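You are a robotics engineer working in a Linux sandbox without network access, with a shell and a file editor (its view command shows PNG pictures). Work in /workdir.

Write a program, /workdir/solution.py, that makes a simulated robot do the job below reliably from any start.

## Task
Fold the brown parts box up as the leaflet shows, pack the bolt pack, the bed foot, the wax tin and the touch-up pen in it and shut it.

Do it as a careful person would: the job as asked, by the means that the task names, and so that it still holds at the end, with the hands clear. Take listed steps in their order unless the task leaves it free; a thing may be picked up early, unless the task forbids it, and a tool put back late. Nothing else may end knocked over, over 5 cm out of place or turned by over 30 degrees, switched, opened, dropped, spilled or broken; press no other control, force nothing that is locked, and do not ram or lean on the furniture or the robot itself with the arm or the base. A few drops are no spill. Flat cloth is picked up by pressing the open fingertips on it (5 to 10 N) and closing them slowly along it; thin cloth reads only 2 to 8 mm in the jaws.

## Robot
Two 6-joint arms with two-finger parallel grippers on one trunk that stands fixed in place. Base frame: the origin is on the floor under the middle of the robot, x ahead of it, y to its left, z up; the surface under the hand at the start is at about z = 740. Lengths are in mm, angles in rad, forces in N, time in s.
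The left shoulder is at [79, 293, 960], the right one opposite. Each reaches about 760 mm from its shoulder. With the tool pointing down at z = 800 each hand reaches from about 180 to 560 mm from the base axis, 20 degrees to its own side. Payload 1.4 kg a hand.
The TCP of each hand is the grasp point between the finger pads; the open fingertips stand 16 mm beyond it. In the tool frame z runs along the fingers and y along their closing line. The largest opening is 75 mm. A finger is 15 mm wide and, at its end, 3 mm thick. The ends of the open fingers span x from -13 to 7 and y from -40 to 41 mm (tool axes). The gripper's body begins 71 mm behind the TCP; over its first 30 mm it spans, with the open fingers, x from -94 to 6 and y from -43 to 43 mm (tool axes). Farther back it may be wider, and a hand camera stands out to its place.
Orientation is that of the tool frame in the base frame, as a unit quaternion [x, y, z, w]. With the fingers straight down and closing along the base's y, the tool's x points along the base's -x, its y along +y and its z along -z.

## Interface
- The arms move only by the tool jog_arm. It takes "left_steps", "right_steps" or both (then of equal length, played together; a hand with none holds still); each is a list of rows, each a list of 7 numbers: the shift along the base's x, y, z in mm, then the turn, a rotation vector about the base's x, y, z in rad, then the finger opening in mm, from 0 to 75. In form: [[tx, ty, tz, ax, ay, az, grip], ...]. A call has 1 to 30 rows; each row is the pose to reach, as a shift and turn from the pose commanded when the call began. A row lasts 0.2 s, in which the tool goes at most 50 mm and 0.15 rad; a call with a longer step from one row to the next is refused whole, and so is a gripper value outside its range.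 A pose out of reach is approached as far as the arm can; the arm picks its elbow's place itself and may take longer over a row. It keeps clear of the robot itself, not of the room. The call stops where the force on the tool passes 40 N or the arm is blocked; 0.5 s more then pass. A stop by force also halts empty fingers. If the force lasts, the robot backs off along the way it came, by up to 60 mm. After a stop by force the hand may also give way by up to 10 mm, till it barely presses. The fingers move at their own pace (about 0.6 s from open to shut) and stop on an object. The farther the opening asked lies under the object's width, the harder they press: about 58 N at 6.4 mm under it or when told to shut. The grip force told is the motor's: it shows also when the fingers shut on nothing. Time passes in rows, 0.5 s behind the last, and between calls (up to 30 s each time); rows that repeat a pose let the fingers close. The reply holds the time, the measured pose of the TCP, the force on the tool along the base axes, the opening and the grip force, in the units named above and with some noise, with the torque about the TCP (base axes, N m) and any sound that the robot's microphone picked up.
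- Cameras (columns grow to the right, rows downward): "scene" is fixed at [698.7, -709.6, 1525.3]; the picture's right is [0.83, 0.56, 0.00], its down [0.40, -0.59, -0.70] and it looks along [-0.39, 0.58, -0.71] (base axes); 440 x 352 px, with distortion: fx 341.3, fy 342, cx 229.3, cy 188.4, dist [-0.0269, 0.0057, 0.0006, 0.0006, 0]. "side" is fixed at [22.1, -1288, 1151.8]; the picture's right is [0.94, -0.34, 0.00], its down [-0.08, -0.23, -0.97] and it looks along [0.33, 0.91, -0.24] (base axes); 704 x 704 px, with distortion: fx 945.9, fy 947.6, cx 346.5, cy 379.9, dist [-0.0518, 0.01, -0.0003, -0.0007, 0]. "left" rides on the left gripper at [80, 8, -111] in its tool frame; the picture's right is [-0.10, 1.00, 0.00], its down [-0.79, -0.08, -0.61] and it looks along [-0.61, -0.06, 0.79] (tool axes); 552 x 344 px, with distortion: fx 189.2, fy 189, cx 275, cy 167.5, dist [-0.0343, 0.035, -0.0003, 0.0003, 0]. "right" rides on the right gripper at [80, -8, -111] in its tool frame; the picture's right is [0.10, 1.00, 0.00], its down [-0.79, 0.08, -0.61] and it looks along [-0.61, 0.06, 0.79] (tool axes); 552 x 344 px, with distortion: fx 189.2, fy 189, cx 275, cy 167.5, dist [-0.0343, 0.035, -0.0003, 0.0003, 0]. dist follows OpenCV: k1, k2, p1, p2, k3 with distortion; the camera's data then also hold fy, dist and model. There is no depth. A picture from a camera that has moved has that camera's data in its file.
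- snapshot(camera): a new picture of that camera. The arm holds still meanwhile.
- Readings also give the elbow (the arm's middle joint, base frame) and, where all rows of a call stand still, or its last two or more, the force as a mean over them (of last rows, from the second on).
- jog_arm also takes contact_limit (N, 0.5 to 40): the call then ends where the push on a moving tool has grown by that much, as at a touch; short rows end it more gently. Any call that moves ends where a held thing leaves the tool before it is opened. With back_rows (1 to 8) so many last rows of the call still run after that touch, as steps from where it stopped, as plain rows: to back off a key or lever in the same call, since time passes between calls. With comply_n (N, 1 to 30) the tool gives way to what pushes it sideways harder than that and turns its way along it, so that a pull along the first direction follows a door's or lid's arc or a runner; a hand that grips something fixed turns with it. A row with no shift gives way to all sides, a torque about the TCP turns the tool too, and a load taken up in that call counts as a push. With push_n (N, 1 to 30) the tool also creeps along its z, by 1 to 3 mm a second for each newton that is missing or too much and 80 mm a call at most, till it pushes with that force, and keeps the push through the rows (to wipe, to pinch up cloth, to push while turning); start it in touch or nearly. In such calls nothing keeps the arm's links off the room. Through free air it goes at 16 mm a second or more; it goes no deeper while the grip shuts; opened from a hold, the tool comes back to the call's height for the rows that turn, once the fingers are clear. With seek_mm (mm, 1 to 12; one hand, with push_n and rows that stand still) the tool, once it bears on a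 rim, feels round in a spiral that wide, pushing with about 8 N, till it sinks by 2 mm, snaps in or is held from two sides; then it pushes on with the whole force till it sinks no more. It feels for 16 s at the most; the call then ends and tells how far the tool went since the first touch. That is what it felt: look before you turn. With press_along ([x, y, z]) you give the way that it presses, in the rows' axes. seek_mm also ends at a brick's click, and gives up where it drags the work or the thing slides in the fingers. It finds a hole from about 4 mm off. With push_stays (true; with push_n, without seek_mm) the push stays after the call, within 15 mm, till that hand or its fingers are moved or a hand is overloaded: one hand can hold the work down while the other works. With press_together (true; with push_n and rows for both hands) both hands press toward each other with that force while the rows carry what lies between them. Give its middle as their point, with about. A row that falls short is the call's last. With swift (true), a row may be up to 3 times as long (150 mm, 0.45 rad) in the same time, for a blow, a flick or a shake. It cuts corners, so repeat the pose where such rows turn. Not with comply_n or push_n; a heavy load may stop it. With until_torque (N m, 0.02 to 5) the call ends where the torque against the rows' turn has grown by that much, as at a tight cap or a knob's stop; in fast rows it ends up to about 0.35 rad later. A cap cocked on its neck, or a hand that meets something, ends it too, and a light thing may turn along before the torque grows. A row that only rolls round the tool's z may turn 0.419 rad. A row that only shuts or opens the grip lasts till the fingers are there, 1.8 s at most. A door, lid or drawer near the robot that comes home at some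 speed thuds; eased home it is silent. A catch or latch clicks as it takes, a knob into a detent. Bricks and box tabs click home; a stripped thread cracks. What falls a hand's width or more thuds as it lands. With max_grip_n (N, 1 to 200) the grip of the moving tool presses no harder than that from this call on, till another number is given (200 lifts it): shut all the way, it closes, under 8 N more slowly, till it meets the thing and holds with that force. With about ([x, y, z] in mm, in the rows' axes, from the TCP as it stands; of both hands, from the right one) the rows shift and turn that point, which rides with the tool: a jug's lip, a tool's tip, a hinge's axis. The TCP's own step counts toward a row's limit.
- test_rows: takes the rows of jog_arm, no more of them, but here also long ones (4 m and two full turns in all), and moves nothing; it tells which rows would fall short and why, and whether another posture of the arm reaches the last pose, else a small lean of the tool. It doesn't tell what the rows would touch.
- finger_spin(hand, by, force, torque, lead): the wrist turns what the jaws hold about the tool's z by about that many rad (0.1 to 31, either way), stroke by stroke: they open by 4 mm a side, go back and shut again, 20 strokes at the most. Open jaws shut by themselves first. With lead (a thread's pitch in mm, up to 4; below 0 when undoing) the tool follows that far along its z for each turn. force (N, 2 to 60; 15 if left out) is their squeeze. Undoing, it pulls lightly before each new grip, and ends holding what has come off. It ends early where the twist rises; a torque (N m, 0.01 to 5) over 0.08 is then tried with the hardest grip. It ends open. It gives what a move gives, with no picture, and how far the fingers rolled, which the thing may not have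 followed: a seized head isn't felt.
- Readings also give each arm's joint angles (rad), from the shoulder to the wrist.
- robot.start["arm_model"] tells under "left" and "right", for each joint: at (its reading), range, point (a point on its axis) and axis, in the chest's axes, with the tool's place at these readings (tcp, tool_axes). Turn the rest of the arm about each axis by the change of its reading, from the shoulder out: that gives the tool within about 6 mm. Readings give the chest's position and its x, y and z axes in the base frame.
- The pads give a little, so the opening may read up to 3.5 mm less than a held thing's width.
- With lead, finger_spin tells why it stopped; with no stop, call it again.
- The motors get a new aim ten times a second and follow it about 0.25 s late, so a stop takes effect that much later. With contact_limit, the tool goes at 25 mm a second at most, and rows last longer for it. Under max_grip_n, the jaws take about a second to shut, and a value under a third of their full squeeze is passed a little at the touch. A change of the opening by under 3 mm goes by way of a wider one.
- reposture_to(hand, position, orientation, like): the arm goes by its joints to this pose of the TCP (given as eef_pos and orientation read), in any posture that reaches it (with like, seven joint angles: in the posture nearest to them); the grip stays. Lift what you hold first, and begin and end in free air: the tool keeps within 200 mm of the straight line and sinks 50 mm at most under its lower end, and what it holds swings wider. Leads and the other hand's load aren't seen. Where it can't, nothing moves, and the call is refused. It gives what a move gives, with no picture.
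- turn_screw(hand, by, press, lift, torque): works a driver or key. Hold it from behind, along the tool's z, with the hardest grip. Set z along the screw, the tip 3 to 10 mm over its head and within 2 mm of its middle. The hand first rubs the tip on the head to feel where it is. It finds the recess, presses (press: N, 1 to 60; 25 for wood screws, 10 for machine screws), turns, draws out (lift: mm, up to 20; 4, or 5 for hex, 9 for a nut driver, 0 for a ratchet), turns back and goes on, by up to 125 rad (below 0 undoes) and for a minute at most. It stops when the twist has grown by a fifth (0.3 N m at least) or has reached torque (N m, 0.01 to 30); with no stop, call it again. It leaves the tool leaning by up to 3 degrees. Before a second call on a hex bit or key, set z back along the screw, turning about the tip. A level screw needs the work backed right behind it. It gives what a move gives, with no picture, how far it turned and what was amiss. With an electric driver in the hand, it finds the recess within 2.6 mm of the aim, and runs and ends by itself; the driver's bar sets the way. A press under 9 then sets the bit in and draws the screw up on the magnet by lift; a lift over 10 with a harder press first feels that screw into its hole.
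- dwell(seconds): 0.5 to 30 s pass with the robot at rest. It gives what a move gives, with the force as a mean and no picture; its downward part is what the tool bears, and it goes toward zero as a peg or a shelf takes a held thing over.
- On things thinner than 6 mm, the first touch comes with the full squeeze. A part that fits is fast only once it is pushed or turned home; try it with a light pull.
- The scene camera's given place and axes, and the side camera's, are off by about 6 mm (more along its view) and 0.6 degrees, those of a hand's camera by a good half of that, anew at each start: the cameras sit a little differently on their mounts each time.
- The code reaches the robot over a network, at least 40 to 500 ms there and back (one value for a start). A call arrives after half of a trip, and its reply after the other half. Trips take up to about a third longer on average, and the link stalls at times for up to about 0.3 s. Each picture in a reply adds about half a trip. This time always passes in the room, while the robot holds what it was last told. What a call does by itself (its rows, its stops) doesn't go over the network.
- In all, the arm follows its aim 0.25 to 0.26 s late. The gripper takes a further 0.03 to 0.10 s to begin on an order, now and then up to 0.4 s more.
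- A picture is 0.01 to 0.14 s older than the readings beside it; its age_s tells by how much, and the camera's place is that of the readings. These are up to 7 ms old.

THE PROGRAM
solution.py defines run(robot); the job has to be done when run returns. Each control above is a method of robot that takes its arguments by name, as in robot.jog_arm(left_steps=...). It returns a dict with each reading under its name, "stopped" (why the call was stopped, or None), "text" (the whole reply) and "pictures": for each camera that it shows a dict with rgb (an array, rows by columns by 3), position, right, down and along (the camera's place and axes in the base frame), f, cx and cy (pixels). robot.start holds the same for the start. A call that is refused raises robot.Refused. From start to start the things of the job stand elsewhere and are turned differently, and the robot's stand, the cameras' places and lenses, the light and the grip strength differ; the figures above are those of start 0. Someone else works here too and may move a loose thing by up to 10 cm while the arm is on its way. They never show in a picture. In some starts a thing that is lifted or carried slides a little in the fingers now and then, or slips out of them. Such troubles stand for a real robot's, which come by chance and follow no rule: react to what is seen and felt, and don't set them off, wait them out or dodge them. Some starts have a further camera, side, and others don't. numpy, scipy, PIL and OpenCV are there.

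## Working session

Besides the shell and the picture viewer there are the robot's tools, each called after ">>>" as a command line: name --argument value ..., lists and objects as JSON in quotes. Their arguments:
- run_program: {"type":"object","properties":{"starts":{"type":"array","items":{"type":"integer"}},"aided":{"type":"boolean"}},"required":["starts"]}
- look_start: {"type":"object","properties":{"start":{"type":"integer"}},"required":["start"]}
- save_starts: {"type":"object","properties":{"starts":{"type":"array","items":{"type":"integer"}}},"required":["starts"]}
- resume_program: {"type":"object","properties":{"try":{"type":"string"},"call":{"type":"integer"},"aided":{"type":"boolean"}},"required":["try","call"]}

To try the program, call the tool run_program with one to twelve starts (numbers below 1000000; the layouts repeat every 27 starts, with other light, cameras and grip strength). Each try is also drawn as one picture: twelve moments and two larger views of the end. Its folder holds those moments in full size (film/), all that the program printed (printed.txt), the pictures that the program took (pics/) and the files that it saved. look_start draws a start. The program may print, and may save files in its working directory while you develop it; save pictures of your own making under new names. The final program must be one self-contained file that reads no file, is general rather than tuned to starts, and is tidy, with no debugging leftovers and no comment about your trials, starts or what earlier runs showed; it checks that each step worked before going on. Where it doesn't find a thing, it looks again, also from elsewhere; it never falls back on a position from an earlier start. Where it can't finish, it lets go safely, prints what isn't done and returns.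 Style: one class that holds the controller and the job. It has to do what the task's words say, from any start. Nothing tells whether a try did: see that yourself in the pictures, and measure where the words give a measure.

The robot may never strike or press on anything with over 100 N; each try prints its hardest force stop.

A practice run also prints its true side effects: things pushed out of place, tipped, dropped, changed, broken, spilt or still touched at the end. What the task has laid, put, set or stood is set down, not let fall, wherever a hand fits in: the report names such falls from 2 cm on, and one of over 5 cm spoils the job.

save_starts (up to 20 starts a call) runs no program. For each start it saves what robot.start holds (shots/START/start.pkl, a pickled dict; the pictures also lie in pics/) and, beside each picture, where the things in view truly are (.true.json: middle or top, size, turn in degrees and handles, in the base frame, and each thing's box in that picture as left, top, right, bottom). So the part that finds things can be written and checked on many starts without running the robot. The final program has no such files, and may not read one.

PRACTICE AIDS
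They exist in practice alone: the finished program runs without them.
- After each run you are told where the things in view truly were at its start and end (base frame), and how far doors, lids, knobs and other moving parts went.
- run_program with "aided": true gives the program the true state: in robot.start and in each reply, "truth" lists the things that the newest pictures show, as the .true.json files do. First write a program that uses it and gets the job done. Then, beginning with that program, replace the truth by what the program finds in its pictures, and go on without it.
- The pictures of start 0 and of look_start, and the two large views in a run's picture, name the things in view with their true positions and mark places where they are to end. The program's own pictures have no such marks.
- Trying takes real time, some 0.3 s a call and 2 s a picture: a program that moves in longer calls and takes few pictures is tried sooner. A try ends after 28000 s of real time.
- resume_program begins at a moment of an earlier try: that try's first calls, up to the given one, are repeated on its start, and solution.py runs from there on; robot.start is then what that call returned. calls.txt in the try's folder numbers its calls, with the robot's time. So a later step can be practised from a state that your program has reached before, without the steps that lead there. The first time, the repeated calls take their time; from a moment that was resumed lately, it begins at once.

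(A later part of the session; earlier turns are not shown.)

```bash
cd /workdir && cat src/base.py src/view.py src/box.py
```

```text
import os
os.environ["OMP_NUM_THREADS"] = os.environ["OPENBLAS_NUM_THREADS"] = "1"
from contextlib import contextmanager, suppress
from itertools import product, takewhile

import numpy as np
import cv2
from scipy.spatial.transform import Rotation as Rot
from scipy.optimize import least_squares

HANDS = ("left", "right")
X, Y, Z = np.eye(3)
DOWN = np.diag([-1.0, 1.0, -1.0])
TABLE = 740.0
PRESS = 18.0  # N that pin the card to the table
SET = 0.59  # the share of a bend that a crease keeps
HOLD = 20.0  # s for which a crease is held bent so that it sets
CREASE, EAR = 340.0, 100.0  # N mm that bend a long crease, and that of an ear
TURNS = sorted(((a, b, c, np.linalg.norm([a, b, c / 3])) for a, b, c in
                product(range(-48, 49, 12), range(-48, 49, 12), range(-180, 180, 20))), key=lambda turn: turn[3])


def unit(v):
    v = np.asarray(v, float)
    return v / np.linalg.norm(v, axis=-1, keepdims=True)


def rotv(v):
    """Matrix of a rotation vector."""
    return cv2.Rodrigues(np.asarray(v, float))[0]


def rot(axis, degrees):
    return rotv(np.asarray(axis, float) * np.radians(degrees))


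def logr(R):
    return Rot.from_matrix(R).as_rotvec()


def frame(R=np.eye(3), p=(0, 0, 0)):
    T = np.eye(4)
    T[:3, :3], T[:3, 3] = R, p
    return T


def inv(T):
    return frame(T[:3, :3].T, -T[:3, :3].T @ T[:3, 3])


def apply(T, P):
    return np.asarray(P, float) @ T[:3, :3].T + T[:3, 3]


def about(point, axis, degrees):
    R = rot(axis, degrees)
    return frame(R, np.asarray(point, float) - R @ point)


def blend(A, B, s):
    return frame(rotv(s * logr(B[:3, :3] @ A[:3, :3].T)) @ A[:3, :3], (1 - s) * A[:3, 3] + s * B[:3, 3])


def wrap(a):
    return (a + np.pi) % (2 * np.pi) - np.pi


def sind(a):
    return np.sin(np.radians(a))


def cosd(a):
    return np.cos(np.radians(a))


def tool(z, x, at, point=(0, 0, 16)):
    """Tool pose with the fingers along z, the camera towards x and a point of the tool at a place."""
    z = unit(z)
    x = unit(np.asarray(x, float) - z * (z @ x))
    R = np.c_[x, np.cross(z, x), z]
    return frame(R, np.asarray(at, float) - R @ point)


def tip_at(R, place):
    return frame(R, place - 16 * R[:, 2])


def proper(T):
    """The same tool pose with right-handed axes; the gripper is its own mirror image."""
    return T if np.linalg.det(T) > 0 else T * (1, -1, 1, 1)


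def shifted(T, by):
    return frame(p=by) @ T


def level(T):
    """Only that part of a move which slides along the table."""
    return frame(rotv(logr(T[:3, :3]) * Z), T[:3, 3] * (1, 1, 0))


def withdrawn(T, by):
    return shifted(T, -by * T[:3, 2])


def twisted(T, twist):
    """T shifted (mm) and turned (degrees) about its own origin, along the base's axes."""
    return frame(rotv(np.radians(twist[3:6])) @ T[:3, :3], T[:3, 3] + twist[:3])


def twist_to(A, B):
    return np.r_[B[:3, 3] - A[:3, 3], np.degrees(logr(B[:3, :3] @ A[:3, :3].T))]


def hand_balls(opening):
    """Spheres (x, y, z, radius) that fill the gripper and its camera, in the tool's frame."""
    finger = [(3, 2, 13, 3), (-5, 2, 13, 3), (2, 3, 3, 4), (-12, 3, 3, 4), (1, 4, -9, 5), (-11, 4, -9, 5),
              (-22, 4, -9, 5), (0, 6, -22, 7), (-16, 6, -22, 7), (-31, 6, -22, 7), (-3, 9, -37, 10),
              (-22, 9, -37, 10), (-42, 9, -37, 10), (-6, 13, -56, 14), (-32, 13, -56, 14),
              (-58, 13, -56, 14), (-83, 13, -61, 14)]
    balls = [(x, s * (y + opening / 2), z, r) for s in (1, -1) for x, y, z, r in finger]
    balls += [(x, y, -76, 17) for x in (-8, -44, -80) for y in (-30, 0, 30)]
    balls += [(-44, 0, z, 31) for z in (-105, -135, -165, -190)]
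    balls += [(-82, 0, -97, 18), (10, 0, -122, 10), (35, 0, -122, 10), (60, 0, -122, 12), (88, 0, -120, 25)]
    return np.array(balls, float)


class Arm:
    """Kinematics, springiness and bulk of one arm, in the base frame."""
    USED = [0, 1, 3, 4, 5, 6]
    LEVEL = np.array([0, 0, np.pi / 2, 0, np.pi / 2, 0])
    STIFF = np.array([80, 80, 80, 10, 10, 10]) * 1e3

    def __init__(self, model, chest):
        self.q0 = np.array(model["at"])[self.USED]
        self.range = np.array(model["range"])[self.USED]
        self.point = np.array(model["point"])[self.USED] + chest
        self.axis = unit(np.array(model["axis"])[self.USED])
        axes = Rot.from_matrix(np.array(model["tool_axes"]).T).as_matrix()
        self.tool0 = frame(axes, np.array(model["tcp"]) + chest)
        self.point, self.axis, self.tool0 = self.chain(self.LEVEL)
        self.q0 = self.LEVEL
        self.point[4, 2] = self.point[5, 2]

    def chain(self, q):
        """Joint points, joint axes and the tool's pose at these joint angles."""
        R, t, points, axes = np.eye(3), np.zeros(3), [], []
        for p, a, d in zip(self.point, self.axis, q - self.q0):
            points.append(R @ p + t)
            axes.append(R @ a)
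            R = R @ rotv(a * d)
            t = points[-1] - R @ p
        return np.array(points), np.array(axes), frame(R, t) @ self.tool0

    def jacobian(self, q, point):
        points, axes, _ = self.chain(q)
        return np.vstack([np.cross(axes, point - points).T, axes.T])

    def solve(self, T):
        """Joint angles for a pose, and the least room (rad) that they leave to the joints' ends."""
        P, A, T = self.point, self.axis, proper(T)
        w = apply(T @ inv(self.tool0), P[4]) - P[0]
        azimuth = np.arctan2(w[1], w[0])
        M = rotv(-azimuth * Z) @ T[:3, :3] @ self.tool0[:3, :3].T
        pitch, swing = np.arctan2(-M[2, 0], M[0, 0]), np.arcsin(np.clip(M[1, 0], -1, 1))
        roll = np.arctan2(-M[1, 2], M[1, 1])
        link = P[4, 0] - P[3, 0]
        out = np.hypot(w[0], w[1]) - link * np.cos(pitch) - (P[1, 0] - P[0, 0])
        up = w[2] + P[0, 2] - P[1, 2] + link * np.sin(pitch)
        a, b, c = P[2, 2] - P[1, 2], np.linalg.norm(P[3] - P[2]), np.hypot(out, up)
        cosine = (c * c - a * a - b * b) / (2 * a * b)
        bend = np.arccos(np.clip(cosine, -1, 1))
        q2 = np.arctan2(out, up) - np.arctan2(b * np.sin(bend), a + b * np.cos(bend))
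        q3 = bend + np.arctan2(P[3, 2] - P[2, 2], P[3, 0] - P[2, 0])
        q = np.array([azimuth * A[0, 2], q2, q3, wrap(pitch - q2 - q3 + np.pi / 2),
                      np.pi / 2 + swing * A[4, 2], roll * A[5, 0]])
        room = min(np.min(q - self.range[:, 0]), np.min(self.range[:, 1] - q), (a + b - c) / 100)
        return q, room

    def loaded(self, T, point, force, moment=(0, 0, 0)):
        """The pose to command so that the tool rests at T while a point of it pushes (N) and twists (N mm)."""
        q = self.solve(T)[0]
        J = self.jacobian(q, apply(T, point))
        return self.chain(q + J.T @ np.r_[force, moment] / self.STIFF)[2] @ inv(self.chain(q)[2]) @ T

    def flaws(self, T):
        """The twist of the tool for one spread of each flaw: joint zeros, sag, the arm's seat, the tool's seat."""
        T = proper(T)
        q = self.solve(T)[0]
        P, A, _ = self.chain(q)
        J = self.jacobian(q, T[:3, 3]) * np.repeat([np.pi / 180, 1], 3)[:, None]
        sag = [np.cross(A[j], (P[j + 1:5] - P[j]).sum(0))[2] / 1000 for j in (1, 2, 3)]
        seat = np.kron(np.diag([1.5, 0.3]), T[:3, :3])
        return np.c_[J * (1.2, 1.2, 1.2, 2.5, 2.5, 2.5), J[:, 1:4] * sag, 4 * np.eye(6, 3), seat]

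    def balls(self, T, opening):
        """Spheres (x, y, z, radius) that fill the arm and its hand at a pose."""
        P, A, _ = self.chain(self.solve(T)[0])
        hand = hand_balls(opening)
        links = [[*(P[1] + s * (P[2] - P[1])), 42] for s in np.linspace(0.6, 1, 3)]
        links += [[*(P[2] + s * (P[3] - P[2])), 42] for s in np.linspace(0.15, 1, 7)]
        links += [[*(P[4] + 66 * A[4] * self.axis[4, 2]), 47]]
        return np.vstack([np.c_[apply(T, hand[:, :3]), hand[:, 3]], links])


def gap(a, b):
    """Clearance between two sets of spheres."""
    return np.min(np.linalg.norm(a[:, None, :3] - b[None, :, :3], axis=2) - a[:, None, 3] - b[None, :, 3])


def other_hand(h):
    return HANDS[h == "left"]


def nudged(T, step):
    """T moved in its own frame by a turn (degrees) and a shift (mm)."""
    return T @ frame(rotv(np.radians(step[:3])), step[3:6])


def along_line(corners, step):
    """Points spread over a chain of edges, and the direction of the edge at each."""
    points, ways = [], []
    for a, b in zip(corners, corners[1:]):
        count = int(round(np.linalg.norm(b - a) / step))
        points += [a + (b - a) * (i + 0.5) / count for i in range(count)]
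        ways += [unit(b - a)] * count
    return np.reshape(points, (-1, 3)), np.reshape(ways, (-1, 3))


class View:
    """A picture together with its camera."""

    def __init__(self, picture):
        self.rgb = cv2.GaussianBlur(np.asarray(picture["rgb"], np.float32), (0, 0), 0.7)
        self.log = np.log(self.rgb + 6)
        warmth = self.log[..., 0] - self.log[..., 2]
        self.traits = np.dstack([np.clip(np.minimum(warmth, 2 - warmth), 0, 0.8), self.log.mean(2)])
        self.hidden = np.zeros(warmth.shape, np.uint8)
        self.camera = self.tool = self.flaws = self.white = None
        axes = np.array([picture["right"], picture["down"], picture["along"]]).T
        self.pose = frame(Rot.from_matrix(axes).as_matrix(), picture["position"])
        self.focal = np.array([picture["f"], picture.get("fy", picture["f"])])
        self.centre = np.array([picture["cx"], picture["cy"]])
        self.dist = np.array(picture.get("dist", [0] * 5), float)

    def project(self, points, pose=None):
        p = apply(inv(self.pose if pose is None else pose), points)
        depth = np.maximum(p[..., 2], 1e-3)
        x, y = np.clip(p[..., 0] / depth, -5, 5), np.clip(p[..., 1] / depth, -5, 5)
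        k1, k2, p1, p2, k3 = self.dist
        r = x * x + y * y
        radial = 1 + r * (k1 + r * (k2 + r * k3))
        return self.centre + self.focal * np.stack([x * radial + 2 * p1 * x * y + p2 * (r + 2 * x * x),
                                                    y * radial + p1 * (r + 2 * y * y) + 2 * p2 * x * y], -1)

    def rays(self, pixels):
        flat = (np.reshape(pixels, (-1, 1, 2)) - self.centre) / self.focal
        flat = cv2.undistortPoints(flat, np.eye(3), self.dist)[:, 0]
        return np.c_[flat, np.ones(len(flat))] @ self.pose[:3, :3].T

    def on_level(self, pixels, z):
        """Where the rays of these pixels meet a level plane."""
        rays = self.rays(pixels)
        return self.pose[:3, 3] + rays * (z - self.pose[2, 3]) / np.minimum(rays[:, 2:], -1e-3)

    def shows(self, pixels, margin=3):
        return ((pixels >= margin) & (pixels < np.array(self.rgb.shape[1::-1]) - 1 - margin)).all(-1)

    @staticmethod
    def sample(image, pixels):
        pixels = np.clip(pixels, -1e3, 1e4).astype(np.float32)
        return cv2.remap(image, pixels[..., 0], pixels[..., 1], cv2.INTER_LINEAR, borderMode=cv2.BORDER_REPLICATE)

    def hide_balls(self, balls):
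        depth = apply(inv(self.pose), balls[:, :3])[:, 2]
        balls, depth = balls[depth > 40], depth[depth > 40]
        for pixel, radius in zip(self.project(balls[:, :3]), self.focal[0] * (balls[:, 3] + 8) / depth + 3):
            if abs(pixel).max() < 2000:
                cv2.circle(self.hidden, tuple(int(c) for c in pixel), int(radius), 255, -1)

    def hide_fingers(self, mount, opening):
        mask = np.zeros_like(self.hidden)
        body = [(7, y, z) for y in (-58, 58) for z in (-62, -100)] + [(-60, y, -110) for y in (-60, 60)]
        cv2.fillConvexPoly(mask, cv2.convexHull(self.project(np.array(body), mount).astype(np.int32)), 255)
        for side in (1, -1):
            root = (np.array([(-40, 0, -70), (6, 26, -72), (6, 28, -57)]) + (0, opening / 2, 0)) * (1, side, 1)
            outline = self.project(np.vstack([finger_outline(side, opening), root]), mount)
            cv2.fillPoly(mask, [outline.round().astype(np.int32)], 255)
        self.hidden |= cv2.dilate(mask, np.ones((9, 9), np.uint8))

    def across(self, points, ways, inner, reach, pose=None):
        """Lines of pixels across edges, from the side of the inner points outwards: pixels, normals, offsets."""
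        pixels = self.project(points, pose)
        normals = unit(self.project(points + ways, pose) - pixels + 1e-9)[:, ::-1] * (1, -1)
        normals *= np.where(((self.project(inner, pose) - pixels) * normals).sum(1) > 0, -1, 1)[:, None]
        offsets = np.arange(-reach, reach + 0.01, 0.25)
        return pixels[:, None] + offsets[:, None] * normals[:, None], normals, offsets


def finger_outline(side, opening):
    """The edge of a finger as its own hand's camera sees it, in the tool's frame."""
    corners = [(6, 24.7, -52), (6, 9.6, -16), (6, 6.7, -6), (6, 3, 15.6), (6, 0, 15.6), (-3, 0, 15.6),
               (-10.3, 0, 8), (-18.3, 0, -2), (-37.4, 0, -32)]
    return (np.array(corners) + (0, opening / 2, 0)) * (1, side, 1)


def camera_mount(view, nominal, opening):
    """The hand camera's true pose in the tool's frame, from where the fingers show in its picture."""
    parts = [along_line(finger_outline(side, opening), 1.5) for side in (1, -1)]
    points, ways = (np.vstack(both) for both in zip(*parts))
    side = np.sign(points[:, 1:2])
    inner = points + np.where(points[:, :1] > 5.9, -side * Y - 0.3 * Z, side * Y)
    step = np.zeros(6)
    for reach in (12, 7, 4, 3, 3):
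        lines, normals, _ = view.across(points, ways, inner, reach, nudged(nominal, step))
        profile = view.sample(view.rgb, lines).mean(2)
        rise = profile[:, 8:] - profile[:, :-8]
        found, ok = lines[np.arange(len(lines)), rise.argmax(1) + 4], rise.max(1) > 14

        def misfit(step):
            off = ((view.project(points, nudged(nominal, step)) - found) * normals).sum(1)[ok]
            return np.r_[soften(off, max(0.5, reach / 6)), step / [0.2, 0.2, 0.2, 2, 2, 3.6]]
        step = least_squares(misfit, step).x
    return nudged(nominal, step)


def soften(misfit, scale):
    """Residuals whose squares grow ever more slowly beyond a scale."""
    return np.sign(misfit) * scale * np.sqrt(np.log1p((misfit / scale) ** 2))


def mirrored(outline):
    return [(-x, y) for x, y in outline[::-1]]


def whole(half):
    return half + mirrored(half)


def blank_panels():
    """Each panel of the flat blank: the panel it hangs on, a point of its crease, the way it points, its outline.

    The origin is the middle of the base, x runs across the blank and y towards the lid.
    """
    panels = {
        "base": (None, (0, 0), Y, whole([(91.5, -96.5), (91.5, 96.7)])),
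        "front": ("base", (0, -96.5), -Y, whole([(93, -147.4), (93, -96.5)])),
        "top": ("front", (0, -147.4), -Y, whole([(89.5, -154.3), (89.5, -147.4)])),
        "inner": ("top", (0, -154.3), -Y, whole([(86.5, -201.7), (89.5, -154.3)])),
        "back": ("base", (0, 96.7), Y, whole([(91.5, 96.7), (91.5, 147.6)])),
        "lid": ("back", (0, 147.6), Y, whole([(87, 147.6), (87, 330.7)])),
        "flap": ("lid", (0, 330.7), Y, whole([(82, 330.7), (71.5, 372.7)])),
    }
    for s, mark in ((1, "+"), (-1, "-")):
        for name, parent, (x, y), way, outline in (
                ("side", "base", (91.5, 0), s * X, [(91.5, -93.2), (143, -93.2), (143, 93.2), (91.5, 93.2)]),
                ("front ear", "side" + mark, (118, -93.2), -Y,
                 [(95, -151.8), (132, -151.8), (141.5, -133), (141.5, -93.2), (95, -93.2)]),
                ("back ear", "side" + mark, (118, 93.2), Y,
                 [(95, 93.2), (141.5, 93.2), (141.5, 131), (132, 150.4), (95, 150.4)]),
                ("wing", "lid", (87, 240), s * X,
                 [(87, 153), (104, 161.5), (118, 177), (130.5, 199), (130.5, 307), (87, 323)])):
            panels[name + mark] = (parent, (s * x, y), way, outline if s > 0 else mirrored(outline))
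    return {name: (parent, np.array([*point, 1.5]), way, np.array(outline, float))
            for name, (parent, point, way, outline) in panels.items()}


PANELS = blank_panels()
WIDTH = {name: np.max((outline - point[:2]) @ way[:2]) for name, (_, point, way, outline) in PANELS.items()}
WORK = [(445, -90, 15, 440, 105), (395, -15, 0, 440, 65), (400, -175, 0, 520, 100), (385, -25, 0, 490, 70)]
PLACES = {"wing-": (12, -15, 40), "wing+": (-12, 15, -40), "front ear+": (4,), "front ear-": (-4,), "inner": (0,),
          "front": (20, 0, 45)}
HANDLES = {"side+": "front ear+", "side-": "front ear-", "inner": "side+"}
TILTS = [(25, -55), (35, -55), (15, -55), (25, -45), (35, -45), (15, -45), (45, -50), (8, -45)]
LANDING = {"inner": -45}
WALL = ("front", "top", "inner", "front ear+", "front ear-")


def fold(pose, angles):
    """For each panel, the map from its place in the flat blank to its place in the room."""
    maps = {None: pose}
    for name, (parent, point, way, _) in PANELS.items():
        angle = angles.get(name, 0)
        maps[name] = maps[parent] @ about(point, (way[1], -way[0], 0), angle) if angle else maps[parent]
    return maps


def panel_gap(balls, T, name):
    """Clearance between spheres and a panel that lies at T."""
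    p = apply(inv(T), balls[:, :3])
    a = PANELS[name][3]
    edge, d = np.roll(a, -1, 0) - a, p[:, None, :2] - a
    along = np.clip((d * edge).sum(2) / (edge * edge).sum(1), 0, 1)
    aside = np.linalg.norm(d - along[..., None] * edge, axis=2).min(1)
    inside = (edge[:, 0] * d[..., 1] > edge[:, 1] * d[..., 0]).all(1)
    return np.hypot(np.where(inside, 0, aside), p[:, 2] - 1.5) - 1.5 - balls[:, 3]


def box_distance(beyond):
    """Signed distances from a block, given how far the points lie beyond its faces along each axis."""
    return np.linalg.norm(np.maximum(beyond, 0), axis=1) + np.minimum(beyond.max(1), 0)


def stand_gap(balls):
    """Clearance between spheres and the robot's own stand."""
    return np.min(box_distance(balls[:, [0, 2]] - (156, 864)) - balls[:, 3])


def panel_hits(T, name, origin, targets):
    """Where, as a share of the way to each target, the rays from an origin pass through a panel; inf if they miss."""
    o, p = apply(inv(T), origin), apply(inv(T), targets)
    share = (1.5 - o[2]) / (p[:, 2] - o[2] + 1e-9)
    a = PANELS[name][3]
    edge, d = np.roll(a, -1, 0) - a, (o[:2] + share[:, None] * (p[:, :2] - o[:2]))[:, None] - a
    inside = (edge[:, 0] * d[..., 1] >= edge[:, 1] * d[..., 0]).all(1)
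    return np.where(inside & (share > 0), share, np.inf)


def rim_points():
    """Points along the edges of all panels: the panel, the place, the edge's direction, whether it is a cut edge."""
    rims = []
    for index, (name, (parent, _, _, outline)) in enumerate(PANELS.items()):
        points, ways = along_line(np.c_[np.vstack([outline, outline[:1]]), np.full(len(outline) + 1, 1.5)], 9)
        beyond = points + 0.5 * np.cross(ways, Z)
        joins = {other: np.isfinite(panel_hits(np.eye(4), other, 1e5 * Z, beyond)) for other in PANELS}
        cut = ~np.any(list(joins.values()), 0)
        keep = ~joins[parent] if parent else np.ones(len(points), bool)
        rims.append((np.full(keep.sum(), index), points[keep], ways[keep], cut[keep]))
    return [np.concatenate(part) for part in zip(*rims)]


RIM_PANEL, RIM, RIM_WAY, RIM_CUT = rim_points()
RIM_OUT = np.cross(RIM_WAY, Z)


def placed(maps, panel, points):
    """Points of the flat blank, each on its panel (by number), in the room."""
    T = np.array([maps[name] for name in PANELS])[panel]
    return np.einsum("nij,nj->ni", T[:, :3, :3], points) + T[:, :3, 3]


def card_edges(view, camera, maps, reach):
    """Look for the edges of the card near where a guess puts them, up to reach (mm) away.

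    Gives the number of each point of RIM that is in sight, its place on the blank, the pixel where it was found,
    the edge's normal in the picture and a weight, which is zero where nothing was found.
    """
    eye = camera[:3, 3]
    middle = placed(maps, RIM_PANEL, RIM)
    way = placed(maps, RIM_PANEL, RIM + RIM_WAY) - middle
    out = placed(maps, RIM_PANEL, RIM + RIM_OUT) - middle
    up = placed(maps, RIM_PANEL, RIM + Z) - middle
    pixel = np.linalg.norm(middle - eye, axis=1, keepdims=True) / view.focal[0]
    aside = unit(np.cross(way, middle - eye))
    aside *= np.where((aside * out).sum(1, keepdims=True) < 0, -1, 1)
    face = np.where((aside * up).sum(1, keepdims=True) < 0, -1.5, 1.5)
    corner = middle + face * up

    def first_hit(targets, skip_own):
        return np.min([np.where(skip_own & (RIM_PANEL == i), np.inf, panel_hits(maps[name], name, eye, targets))
                       for i, name in enumerate(PANELS)], 0)
    outer = np.minimum(first_hit(corner + (2 * pixel + 1) * aside, False),
                       first_hit(corner + (3 * pixel + 4) * aside, False))
    seen = (first_hit(middle - out, True) > 0.995) & (outer > 0.96)
    rim = np.isinf(outer)
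    seen &= rim | (abs((aside * out).sum(1)) > 0.2)
    flat = RIM + np.where(rim[:, None], face, 0) * Z
    points = np.where(rim[:, None], corner, middle)
    pixels = view.project(points, camera)
    seen &= view.shows(pixels, 5) & (view.sample(view.hidden, pixels[None])[0] == 0)
    index = np.flatnonzero(seen)
    if not len(index):
        return index, flat[index], pixels[index], pixels[index], np.zeros(0)
    span = np.clip(reach[index, None] / pixel[index], 2, 26)
    lines, normals, offsets = view.across(points[index], way[index], (points - aside)[index], span.max() + 2, camera)
    sideways = 1.5 * normals[:, None, ::-1] * (1, -1)
    profile = np.mean([view.sample(view.traits, lines + k * sideways) for k in (-1, 0, 1)], 0)
    before, at, after = profile[:, :-12], profile[:, 6:-6], profile[:, 12:]
    lines, offsets = lines[:, 6:-6], offsets[6:-6]
    browner = (before - after)[..., 0] / 0.12
    valley = (np.minimum(before, after) - at)[..., 1]
    shade = (abs(before - after)[..., 1] / 0.06 + np.maximum(valley, 0) / 0.02) * (browner < 2)
    score = np.where(rim[index, None], browner, shade) * (abs(offsets) <= span) * (view.sample(view.hidden, lines) == 0)
    best = (score / (1 + (offsets / span) ** 2)).argmax(1)
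    rows = np.arange(len(index))
    found = (score[rows, best] > 1) & (abs(offsets[best]) < span[:, 0] - 0.2)
    return index, flat[index], lines[rows, best], normals, found * np.where(rim[index], 1, 0.5)
```

```bash
cd /workdir && cat src/core.py src/s1_find.py
```

```text
class Failed(Exception):
    """A step did not work."""


class Unfinished(Exception):
    """A step did not work however often it was tried."""


class Job:
    """The controller and the job."""
    FLAWS = {"left": slice(0, 18), "right": slice(18, 36), "scene": slice(36, 42), "side": slice(42, 48)}

    def __init__(self, robot):
        self.robot, self.reply = robot, robot.start
        self.arm = {h: Arm(robot.start["arm_model"][h], np.array([0, 0, 960.0])) for h in HANDS}
        self.aim = {h: self.read(h) for h in HANDS}
        self.grip = dict.fromkeys(HANDS, 75.0)
        self.fixed = [camera for camera in ("scene", "side") if camera in robot.start["pictures"]]
        self.flaws, self.flaws_known = np.zeros(48), np.eye(48)
        self.mount = {}
        for h in HANDS:
            view = View(robot.start["pictures"][h])
            self.mount[h] = camera_mount(view, inv(self.read(h)) @ view.pose, self.opening(h))
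        self.box, self.angles = None, dict.fromkeys(PANELS, 0.0)
        self.leaflet, self.edge, self.wall = None, 0, np.inf
        self.items, self.packed, self.carried, self.white = {}, [], {}, {}
        self.clicks = self.attempt = 0

    # Readings

    def note(self, reply):
        self.reply = reply
        self.clicks += reply["text"].count("click")

    def wait(self, seconds):
        self.note(self.robot.dwell(seconds=seconds))

    def read(self, h):
        return frame(Rot.from_quat(self.reply[h + "_orientation"]).as_matrix(), self.reply[h + "_eef_pos"])

    def opening(self, h):
        return self.reply[h + "_opening"]

    def corrected(self, h, T, sign=1):
        """The true pose that goes with a reading, or with sign -1 the reading that goes with a true pose."""
        return twisted(proper(T), sign * self.arm[h].flaws(T) @ self.flaws[self.FLAWS[h]])

    def at(self, h):
        return self.corrected(h, self.read(h))

    def maps(self, box=None, **angles):
        return fold(self.box if box is None else box, {**self.angles, **angles})

    @contextmanager
    def supposing(self, box, **angles):
        """Plan for a while as if the box lay otherwise."""
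        before = self.box, self.angles
        self.box, self.angles = box, {**self.angles, **angles}
        try:
            yield
        finally:
            self.box, self.angles = before

    # Seeing

    def look(self, *cameras):
        views = []
        for camera in cameras:
            view = View(self.robot.snapshot(camera=camera)["pictures"][camera])
            view.camera, view.white = camera, self.white.get(camera)
            if camera in HANDS:
                view.tool = self.read(camera)
                view.flaws = self.arm[camera].flaws(view.tool)
            else:
                view.tool = view.pose
                view.flaws = np.kron(np.eye(2), view.pose[:3, :3]) * (5, 5, 10, 0.5, 0.5, 0.5)
            view.pose = self.camera_pose(view, self.flaws)
            for h in HANDS:
                if h == camera:
                    view.hide_fingers(self.mount[h], self.opening(h))
                else:
                    view.hide_balls(self.arm[h].balls(self.at(h), self.opening(h)))
            views.append(view)
        return views

    def camera_pose(self, view, flaws, play=0):
        pose = twisted(view.tool, view.flaws @ flaws[self.FLAWS[view.camera]] + play)
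        return pose @ self.mount.get(view.camera, np.eye(4))

    def fit(self, views, shift=8, turn=3, lift=0, learn=False, **loose):
        """Fit the box to pictures; the arguments tell how far its place and each crease's angle may be off.

        Gives, for each panel, how many of its edge points were in sight and how many of them were found.
        """
        names, box, angles = list(loose), self.box, dict(self.angles)
        spread = np.r_[shift, shift, lift + 0.3, lift / 3 + 0.1, lift / 2 + 0.1, turn, list(loose.values())]
        own = 48 + len(spread)
        play = [np.repeat([0.8, 0.15], 3) * (1 if view.camera in HANDS else 0.1) for view in views]
        prior = np.eye(own + 6 * len(views))
        prior[:48, :48] = self.flaws_known
        x = np.zeros(len(prior))

        def state(x):
            step = x[48:own] * spread
            return twisted(box, step[:6]), {**angles, **{n: angles[n] + d for n, d in zip(names, step[6:])}}

        def camera(x, i):
            return self.camera_pose(views[i], self.flaws + x[:48], x[own + 6 * i:own + 6 * i + 6] * play[i])
        steps = 0.01 * np.eye(len(x))
        start = placed(fold(box, angles), RIM_PANEL, RIM)
        doubt = np.sqrt(sum((((placed(fold(*state(steps[k])), RIM_PANEL, RIM) - start) * 100) ** 2).sum(1)
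                            for k in range(48, own)) + (100 if learn else 9))
        for share in (2, 1.5, 1.1, 0.8, 0.5, 0.3, 0.2, 0.1, 0.1):
            maps = fold(*state(x))
            varied = {k: fold(*state(x + steps[k])) for k in range(48, own)}
            rows, misses, weights, scales, panels = [], [], [], [], []
            for i, view in enumerate(views):
                pose = camera(x, i)
                index, flat, found, normals, weight = card_edges(view, pose, maps, np.maximum(share * doubt, 3))
                points = placed(maps, RIM_PANEL[index], flat)
                pixels = view.project(points, pose)
                J = np.zeros((len(index), len(x)))
                for k, other in varied.items():
                    J[:, k] = ((view.project(placed(other, RIM_PANEL[index], flat), pose) - pixels) * normals).sum(1)
                for k in [*range(48)[self.FLAWS[view.camera]], *range(own + 6 * i, own + 6 * i + 6)]:
                    J[:, k] = ((view.project(points, camera(x + steps[k], i)) - pixels) * normals).sum(1)
                pixel = np.linalg.norm(points - pose[:3, 3], axis=1) / view.focal[0]
                noise = np.hypot(0.7, 0.6 / pixel)
                rows.append(100 * J / noise[:, None])
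                misses.append(((found - pixels) * normals).sum(1) / noise)
                scales.append(np.maximum(share * doubt[index] / pixel / noise / 5, 0.8))
                weights.append(weight)
                panels.append(RIM_PANEL[index])
            J, miss, weight, scale, panel = map(np.concatenate, (rows, misses, weights, scales, panels))
            step = np.zeros(len(x))
            for widen in (4, 2, 1, 1, 1):
                trust = weight ** 2 / (1 + ((miss - J @ step) / (widen * scale)) ** 2) ** 2 / scale
                known = prior + J.T @ (trust[:, None] * J)
                step = np.linalg.solve(known, J.T @ (trust * miss) - prior @ x)
            x += step
        self.box, self.angles = state(x)
        for i, view in enumerate(views):
            view.pose = camera(x, i)
        if learn:
            self.flaws, self.flaws_known = self.flaws + x[:48], np.linalg.inv(np.linalg.inv(known)[:48, :48])
        good = (weight > 0) & (abs(miss - J @ step) < 2)
        return {name: (int((panel == i).sum()), int(good[panel == i].sum())) for i, name in enumerate(PANELS)}

    # Moving

    def move(self, paths, grip=None, speed=20, spin=0.1, hold=0, rows=False, **options):
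        """Lead each hand through its list of true poses, all lists in step. Gives whether nothing stopped them."""
        paths = {h: [self.corrected(h, T, -1) for T in np.reshape(paths.get(h, []), (-1, 4, 4))] or [self.aim[h]]
                 for h in HANDS}
        grips = {h: np.atleast_1d((grip or {}).get(h, self.grip[h])) for h in paths}
        if rows:
            speed, spin, options["swift"] = 140, 0.44, True
        rows, last = [], {h: self.aim[h] for h in paths}
        for k in range(max(map(len, paths.values()))):
            goal = {h: path[min(k, len(path) - 1)] for h, path in paths.items()}
            self.grip.update({h: float(grips[h][min(k, len(grips[h]) - 1)]) for h in paths})
            ways = [np.linalg.norm(twist_to(last[h], goal[h]).reshape(2, 3), axis=1) for h in paths]
            count = int(np.max(np.array(ways) / (speed, np.degrees(spin)))) + 1
            rows += [{h: (blend(last[h], goal[h], (i + 1) / count), self.grip[h]) for h in paths} for i in range(count)]
            last = goal
        rows += rows[-1:] * hold
        for i in range(0, len(rows), 30):
            batch = rows[i:i + 30]
            steps = {h + "_steps": [self.row(h, *row[h]) for row in batch] for h in paths}
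            try:
                self.note(self.robot.jog_arm(**steps, **options))
            except self.robot.Refused as refusal:
                raise Failed(f"a move was refused: {refusal}") from refusal
            for h in paths:
                short = self.reply["stopped"] or h + " hand out of reach" in self.reply["text"]
                self.aim[h] = self.read(h) if short else batch[-1][h][0]
            if self.reply["stopped"] and "left the tool" not in self.reply["text"]:
                raise Failed("a hand met something")
            if self.reply["stopped"]:
                return False
        return True

    def row(self, h, T, grip):
        twist = twist_to(self.aim[h], T)
        return [*map(float, twist[:3]), *map(float, np.radians(twist[3:])), grip]

    def fingers(self, h, opening):
        self.move({h: []}, {h: opening})
        return self.opening(h)

    def settle(self, h, goal, within=1.5, tries=3):
        """Work the friction's lag out of a hand that is in free air."""
        for _ in range(tries):
            miss = twist_to(self.at(h), proper(goal))
            if np.linalg.norm(miss[:3]) < within or np.linalg.norm(miss[:3]) > 15:
                break
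            self.move({h: twisted(self.corrected(h, self.aim[h]), 0.8 * miss)}, speed=3)

    def enter(self, h, goal, last):
        """Go to a pose along the fingers, and work the lag out before the last stretch."""
        self.move({h: withdrawn(goal, last)}, speed=12)
        self.settle(h, withdrawn(goal, last), 2.5)
        self.move({h: shifted(self.corrected(h, self.aim[h]), last * goal[:3, 2])}, speed=10)

    def leaflet_gap(self, balls):
        beyond = abs(apply(inv(self.leaflet), balls[:, :3]) - (0, 149, -50)) - (210, 149, 50)
        return np.min(box_distance(beyond) - balls[:, 3]) - 18

    def clearance(self, balls, but=None):
        """How much farther than they need to be some spheres are from all that must not be touched."""
        rooms = [stand_gap(balls) - 8, self.wall - 35 - np.max(balls[:, 1] + balls[:, 3])]
        if self.leaflet is not None:
            rooms.append(self.leaflet_gap(balls))
        low = balls[balls[:, 2] - balls[:, 3] < TABLE + 50]
        if len(low):
            rooms += [gap(low, item_balls(name, T)) for name, T in self.items.items() if name != but]
        return min(rooms)

    def room(self, h, T, opening, maps, other):
        """How much more clearance than it needs a hand's arm has at a pose, with what it carries."""
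        reach = self.arm[h].solve(T)[1]
        if reach < 0.05:
            return 300 * (reach - 0.05)
        balls = self.arm[h].balls(T, opening)
        if h in self.carried:
            balls = np.vstack([balls, item_balls(self.carried[h][0], T @ self.carried[h][1])])
        rooms = [self.clearance(balls) - 5, np.min(balls[:, 2] - balls[:, 3]) - TABLE - 10, gap(balls, other) - 30]
        if maps:
            near = balls[balls[:, 2] - balls[:, 3] < placed(maps, RIM_PANEL, RIM)[:, 2].max() + 30]
            rooms += [panel_gap(near, maps[name], name).min() - 14 for name in PANELS if len(near)]
        return min(rooms)

    def travel(self, h, goal, opening=None, maps=None):
        """Take a hand through free air to a pose, by a way that is clear of everything known."""
        arm, o = self.arm[h], other_hand(h)
        opening = self.grip[h] if opening is None else opening
        other = np.vstack([self.arm[o].balls(T, self.opening(o)) for T in (self.at(o), self.aim[o])])
        maps, wide = maps or (None if self.box is None else self.maps()), max(opening, self.opening(h))
        ends = [self.corrected(h, self.aim[h]), proper(goal)]
        (first, _), (last, reach) = (arm.solve(T) for T in ends)
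        if reach < 0.005:
            raise Failed(f"the {h} hand cannot reach far enough")
        slack = [min(0, self.room(h, T, wide, maps, other)) - 1 for T in ends]

        def poses(vias):
            stops = [first, *vias, last]
            return [arm.chain(a + (b - a) * s)[2] for a, b in zip(stops, stops[1:])
                    for s in np.linspace(0, 1, int(abs(b - a).max() / 0.06) + 2)[1:]]

        def clear(path):
            for T in path[len(path) // 2::4] + path:
                allowed = min([0] + [s for s, end in zip(slack, ends) if np.linalg.norm(twist_to(T, end)) < 35])
                if self.room(h, T, wide, maps, other) < allowed:
                    return False
            return True

        def ways():
            yield []
            chance = np.random.default_rng(0)
            for size in np.linspace(30, 200, 250):
                vias = []
                for share in sorted(chance.choice([0, 0.3, 0.5, 0.7, 1], chance.integers(1, 4), replace=False)):
                    T = arm.chain(first + share * (last - first))[2]
                    wander = chance.normal(size=6) * size * (0.4, 0.4, 0.3, 0.1, 0.1, 0.1)
                    vias.append(arm.solve(twisted(shifted(T, size * (0.6 * Z - 0.3 * T[:3, 2])), wander)))
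                if all(reach > 0.05 for _, reach in vias):
                    yield [q for q, _ in vias]
        for vias in ways():
            path = poses(vias)
            if clear(path):
                if not self.move({h: path[:-1] + [goal]}, {h: opening}, speed=30 if self.carried else 45, spin=0.14):
                    raise Failed(f"the {h} hand lost its hold")
                if np.linalg.norm(twist_to(self.at(h), ends[1])) > 30:
                    raise Failed(f"the {h} hand fell short")
                return
        raise Failed(f"the {h} hand found no clear way")

    # Finding things

    @property
    def front_hand(self):
        """The hand on the side of the box's front wall."""
        return HANDS[int(np.linalg.det(self.box) > 0)]

    @property
    def lid_hand(self):
        return other_hand(self.front_hand)

    def search_box(self, views, guess, turns):
        """Match the box's outline, turned from a guess by these angles, with what is card-coloured on the table."""
        cell = 5
        grid, scores = table_grid(cell), 0
        for view in views:
            warmth, seen = seen_at(view, view.traits[..., 0] - (view.white[0] - view.white[2]), grid)
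            votes, matches = seen * np.where(warmth > 0.28, 1.0, -1.0), []
            for turn in turns:
                shape, maps = np.zeros((165, 165), np.uint8), self.maps(about(guess[:3, 3], Z, turn) @ guess)
                for name, (_, _, _, outline) in PANELS.items():
                    ways = apply(maps[name], np.c_[outline, 0 * outline[:, 0]]) - view.pose[:3, 3]
                    shadow = view.pose[:3, 3] + ways * (TABLE - view.pose[2, 3]) / np.minimum(ways[:, 2:], -20)
                    corners = (shadow - guess[:3, 3])[:, 1::-1] / cell + 82
                    cv2.fillConvexPoly(shape, (16 * corners).astype(np.int32), 1, shift=4)
                pattern = 2.0 * shape - cv2.dilate(shape, np.ones((11, 11), np.uint8))
                matches.append(cv2.filter2D(votes.astype(np.float32), -1, pattern, borderType=cv2.BORDER_CONSTANT))
            scores = scores + np.array(matches)
        turn, *place = np.unravel_index(scores.argmax(), scores.shape)
        return frame(rot(Z, turns[turn]) @ guess[:3, :3], grid[tuple(place)])

    def gaze(self, h, lean, camera, target, distance=170):
        """A pose to look at a place on the table from; y counts towards the hand's own side."""
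        own = (1, 1 if h == "left" else -1, 1)
        return tool(np.multiply([*lean, -1], own), np.multiply([*camera, 0], own),
                    np.multiply([*target, TABLE], own), (-10, 0, distance))

    def rest(self, h, clear_of=(), only_if_needed=False, via=None):
        """Take a hand to a place from which it overlooks the box, clear of some poses of the other hand."""
        o, maps = other_hand(h), self.box is not None and self.maps()
        other = np.vstack([self.arm[o].balls(T, 75) for T in (self.at(o), *clear_of)])
        if only_if_needed and self.room(h, self.at(h), self.opening(h), maps, other + (0, 0, 0, 22)) > 0:
            return
        places = [self.gaze(h, *place) for place in (
            ((0.15, -0.5), (-1, 1), (400, 130), 250), ((0.15, -0.5), (-1, 0), (400, 130), 250),
            ((0.1, -0.4), (-1, 0.3), (340, 200), 250), ((0.3, -0.3), (-1, 0), (340, 230), 290),
            ((0.1, -0.4), (-1, 0), (340, 260), 230), ((0.2, -0.1), (-1, 0), (290, 300), 270),
            ((0.1, -0.1), (-1, -0.3), (250, 350), 200), ((0.6, -0.2), (-1, 0), (430, 250), 380))]
        rooms = [min(self.room(h, T, 75, maps, other), 25) for T in places]
        for index in np.argsort(np.negative(rooms), kind="stable")[:3]:
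            with suppress(Failed):
                return self.travel(h, places[index], 75, via)
        raise Failed(f"the {h} hand found no place to wait")

    def survey(self):
        """Find everything, and learn from pictures of the blank how far the arms and cameras are off."""
        views = self.look(*self.fixed, *HANDS)
        self.find_bounds(views)
        for h in sorted(HANDS, key=lambda h: abs(self.at(h)[1, 3])):
            self.rest(h)
        for h in HANDS:
            for pose in (((0, -0.8), (0, 1), (380, -20)), ((0.6, -0.6), (0.5, 1), (500, 20)),
                         ((0.1, -0.1), (-1, 0.3), (370, 110)), ((0.7, -0.2), (-1, -0.6), (460, 90))):
                self.travel(h, self.gaze(h, *pose))
                views += self.look(h)
            self.rest(h)
        views += self.look(*self.fixed, *HANDS)
        self.find_bounds(views)
        box = self.search_box(views, frame(p=TABLE * Z), range(0, 360, 4))
        self.box = box if box[0, 0] > 0 else box * (-1, 1, 1, 1)
        self.fit(views, learn=True)
        self.find_bounds(views)
        self.leaflet = find_leaflet(views)
        for name in SHAPES:
            T, _ = best_sighting(views, name)
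            if T is not None:
                self.items[name] = T

    def find_bounds(self, views):
        for camera in {view.camera for view in views}:
            self.white[camera] = table_colour([view for view in views if view.camera == camera])
        for view in views:
            view.white = self.white[view.camera]
        self.edge, self.wall = table_bounds(views)

    def update(self, views, names, lift=0):
        seen = self.fit(views, lift=lift, **{**{name: 4 for name, angle in self.angles.items() if angle > 3}, **dict.fromkeys(names, 12)})
        return sum(found for _, found in seen.values()) / (1 + sum(count for count, _ in seen.values()))

    def observe(self, *names):
        """Look at the box afresh; the named creases may have moved by much."""
        self.update(self.look(*self.fixed, *HANDS), names)

    def observe_aloft(self):
        self.update(self.look(*self.fixed, *HANDS), (), 12)

    def in_place(self, views):
        return True

    def confirm(self, h):
        """Make sure, just before a hand touches it, that the box is still where it was."""
        if not self.in_place(self.look(h)):
            raise Failed("the box is no longer where it was")

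    def near_box(self, T):
        return (abs(apply(inv(self.box), T[:3, 3])[:2]) < (90, 95)).all()

    def sight(self, name, views):
        """Note where an item is, if these pictures show it. Gives how well it was seen."""
        T, weight = best_sighting(views, name)
        if T is not None and self.near_box(T):
            T, weight = best_sighting(views, name, TABLE + 3)
        if T is not None:
            self.items[name] = T
        return weight

    def find_item(self, name):
        """Look for an item, first from where the hands are and then all over the table."""
        if self.sight(name, self.look(*self.fixed, *HANDS)):
            return
        left_first = name in self.items and self.items[name][1, 3] > 0
        for h in HANDS[::1 if left_first else -1]:
            for place in (((0.1, 0), (-0.3, -1), (400, 300), 190), ((0.8, 0), (0, -1), (620, 280), 220),
                          ((0.5, -0.4), (0, 1), (520, 60), 240), ((0, -0.2), (-1, 0), (330, 60), 240)):
                try:
                    self.approach(h, self.gaze(h, *place), 75)
                except Failed:
                    continue
                if self.sight(name, self.look(h, *self.fixed)):
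                    return
            self.rest(h)
        self.items.pop(name, None)
        raise Failed(f"the {name} is nowhere to be seen")

    def approach(self, h, goal, opening=None, then=()):
        """Take a hand to a pose, once the other hand is out of the way of that and of the poses that follow."""
        self.rest(other_hand(h), [goal, *then], only_if_needed=True)
        self.travel(h, goal, opening)
```

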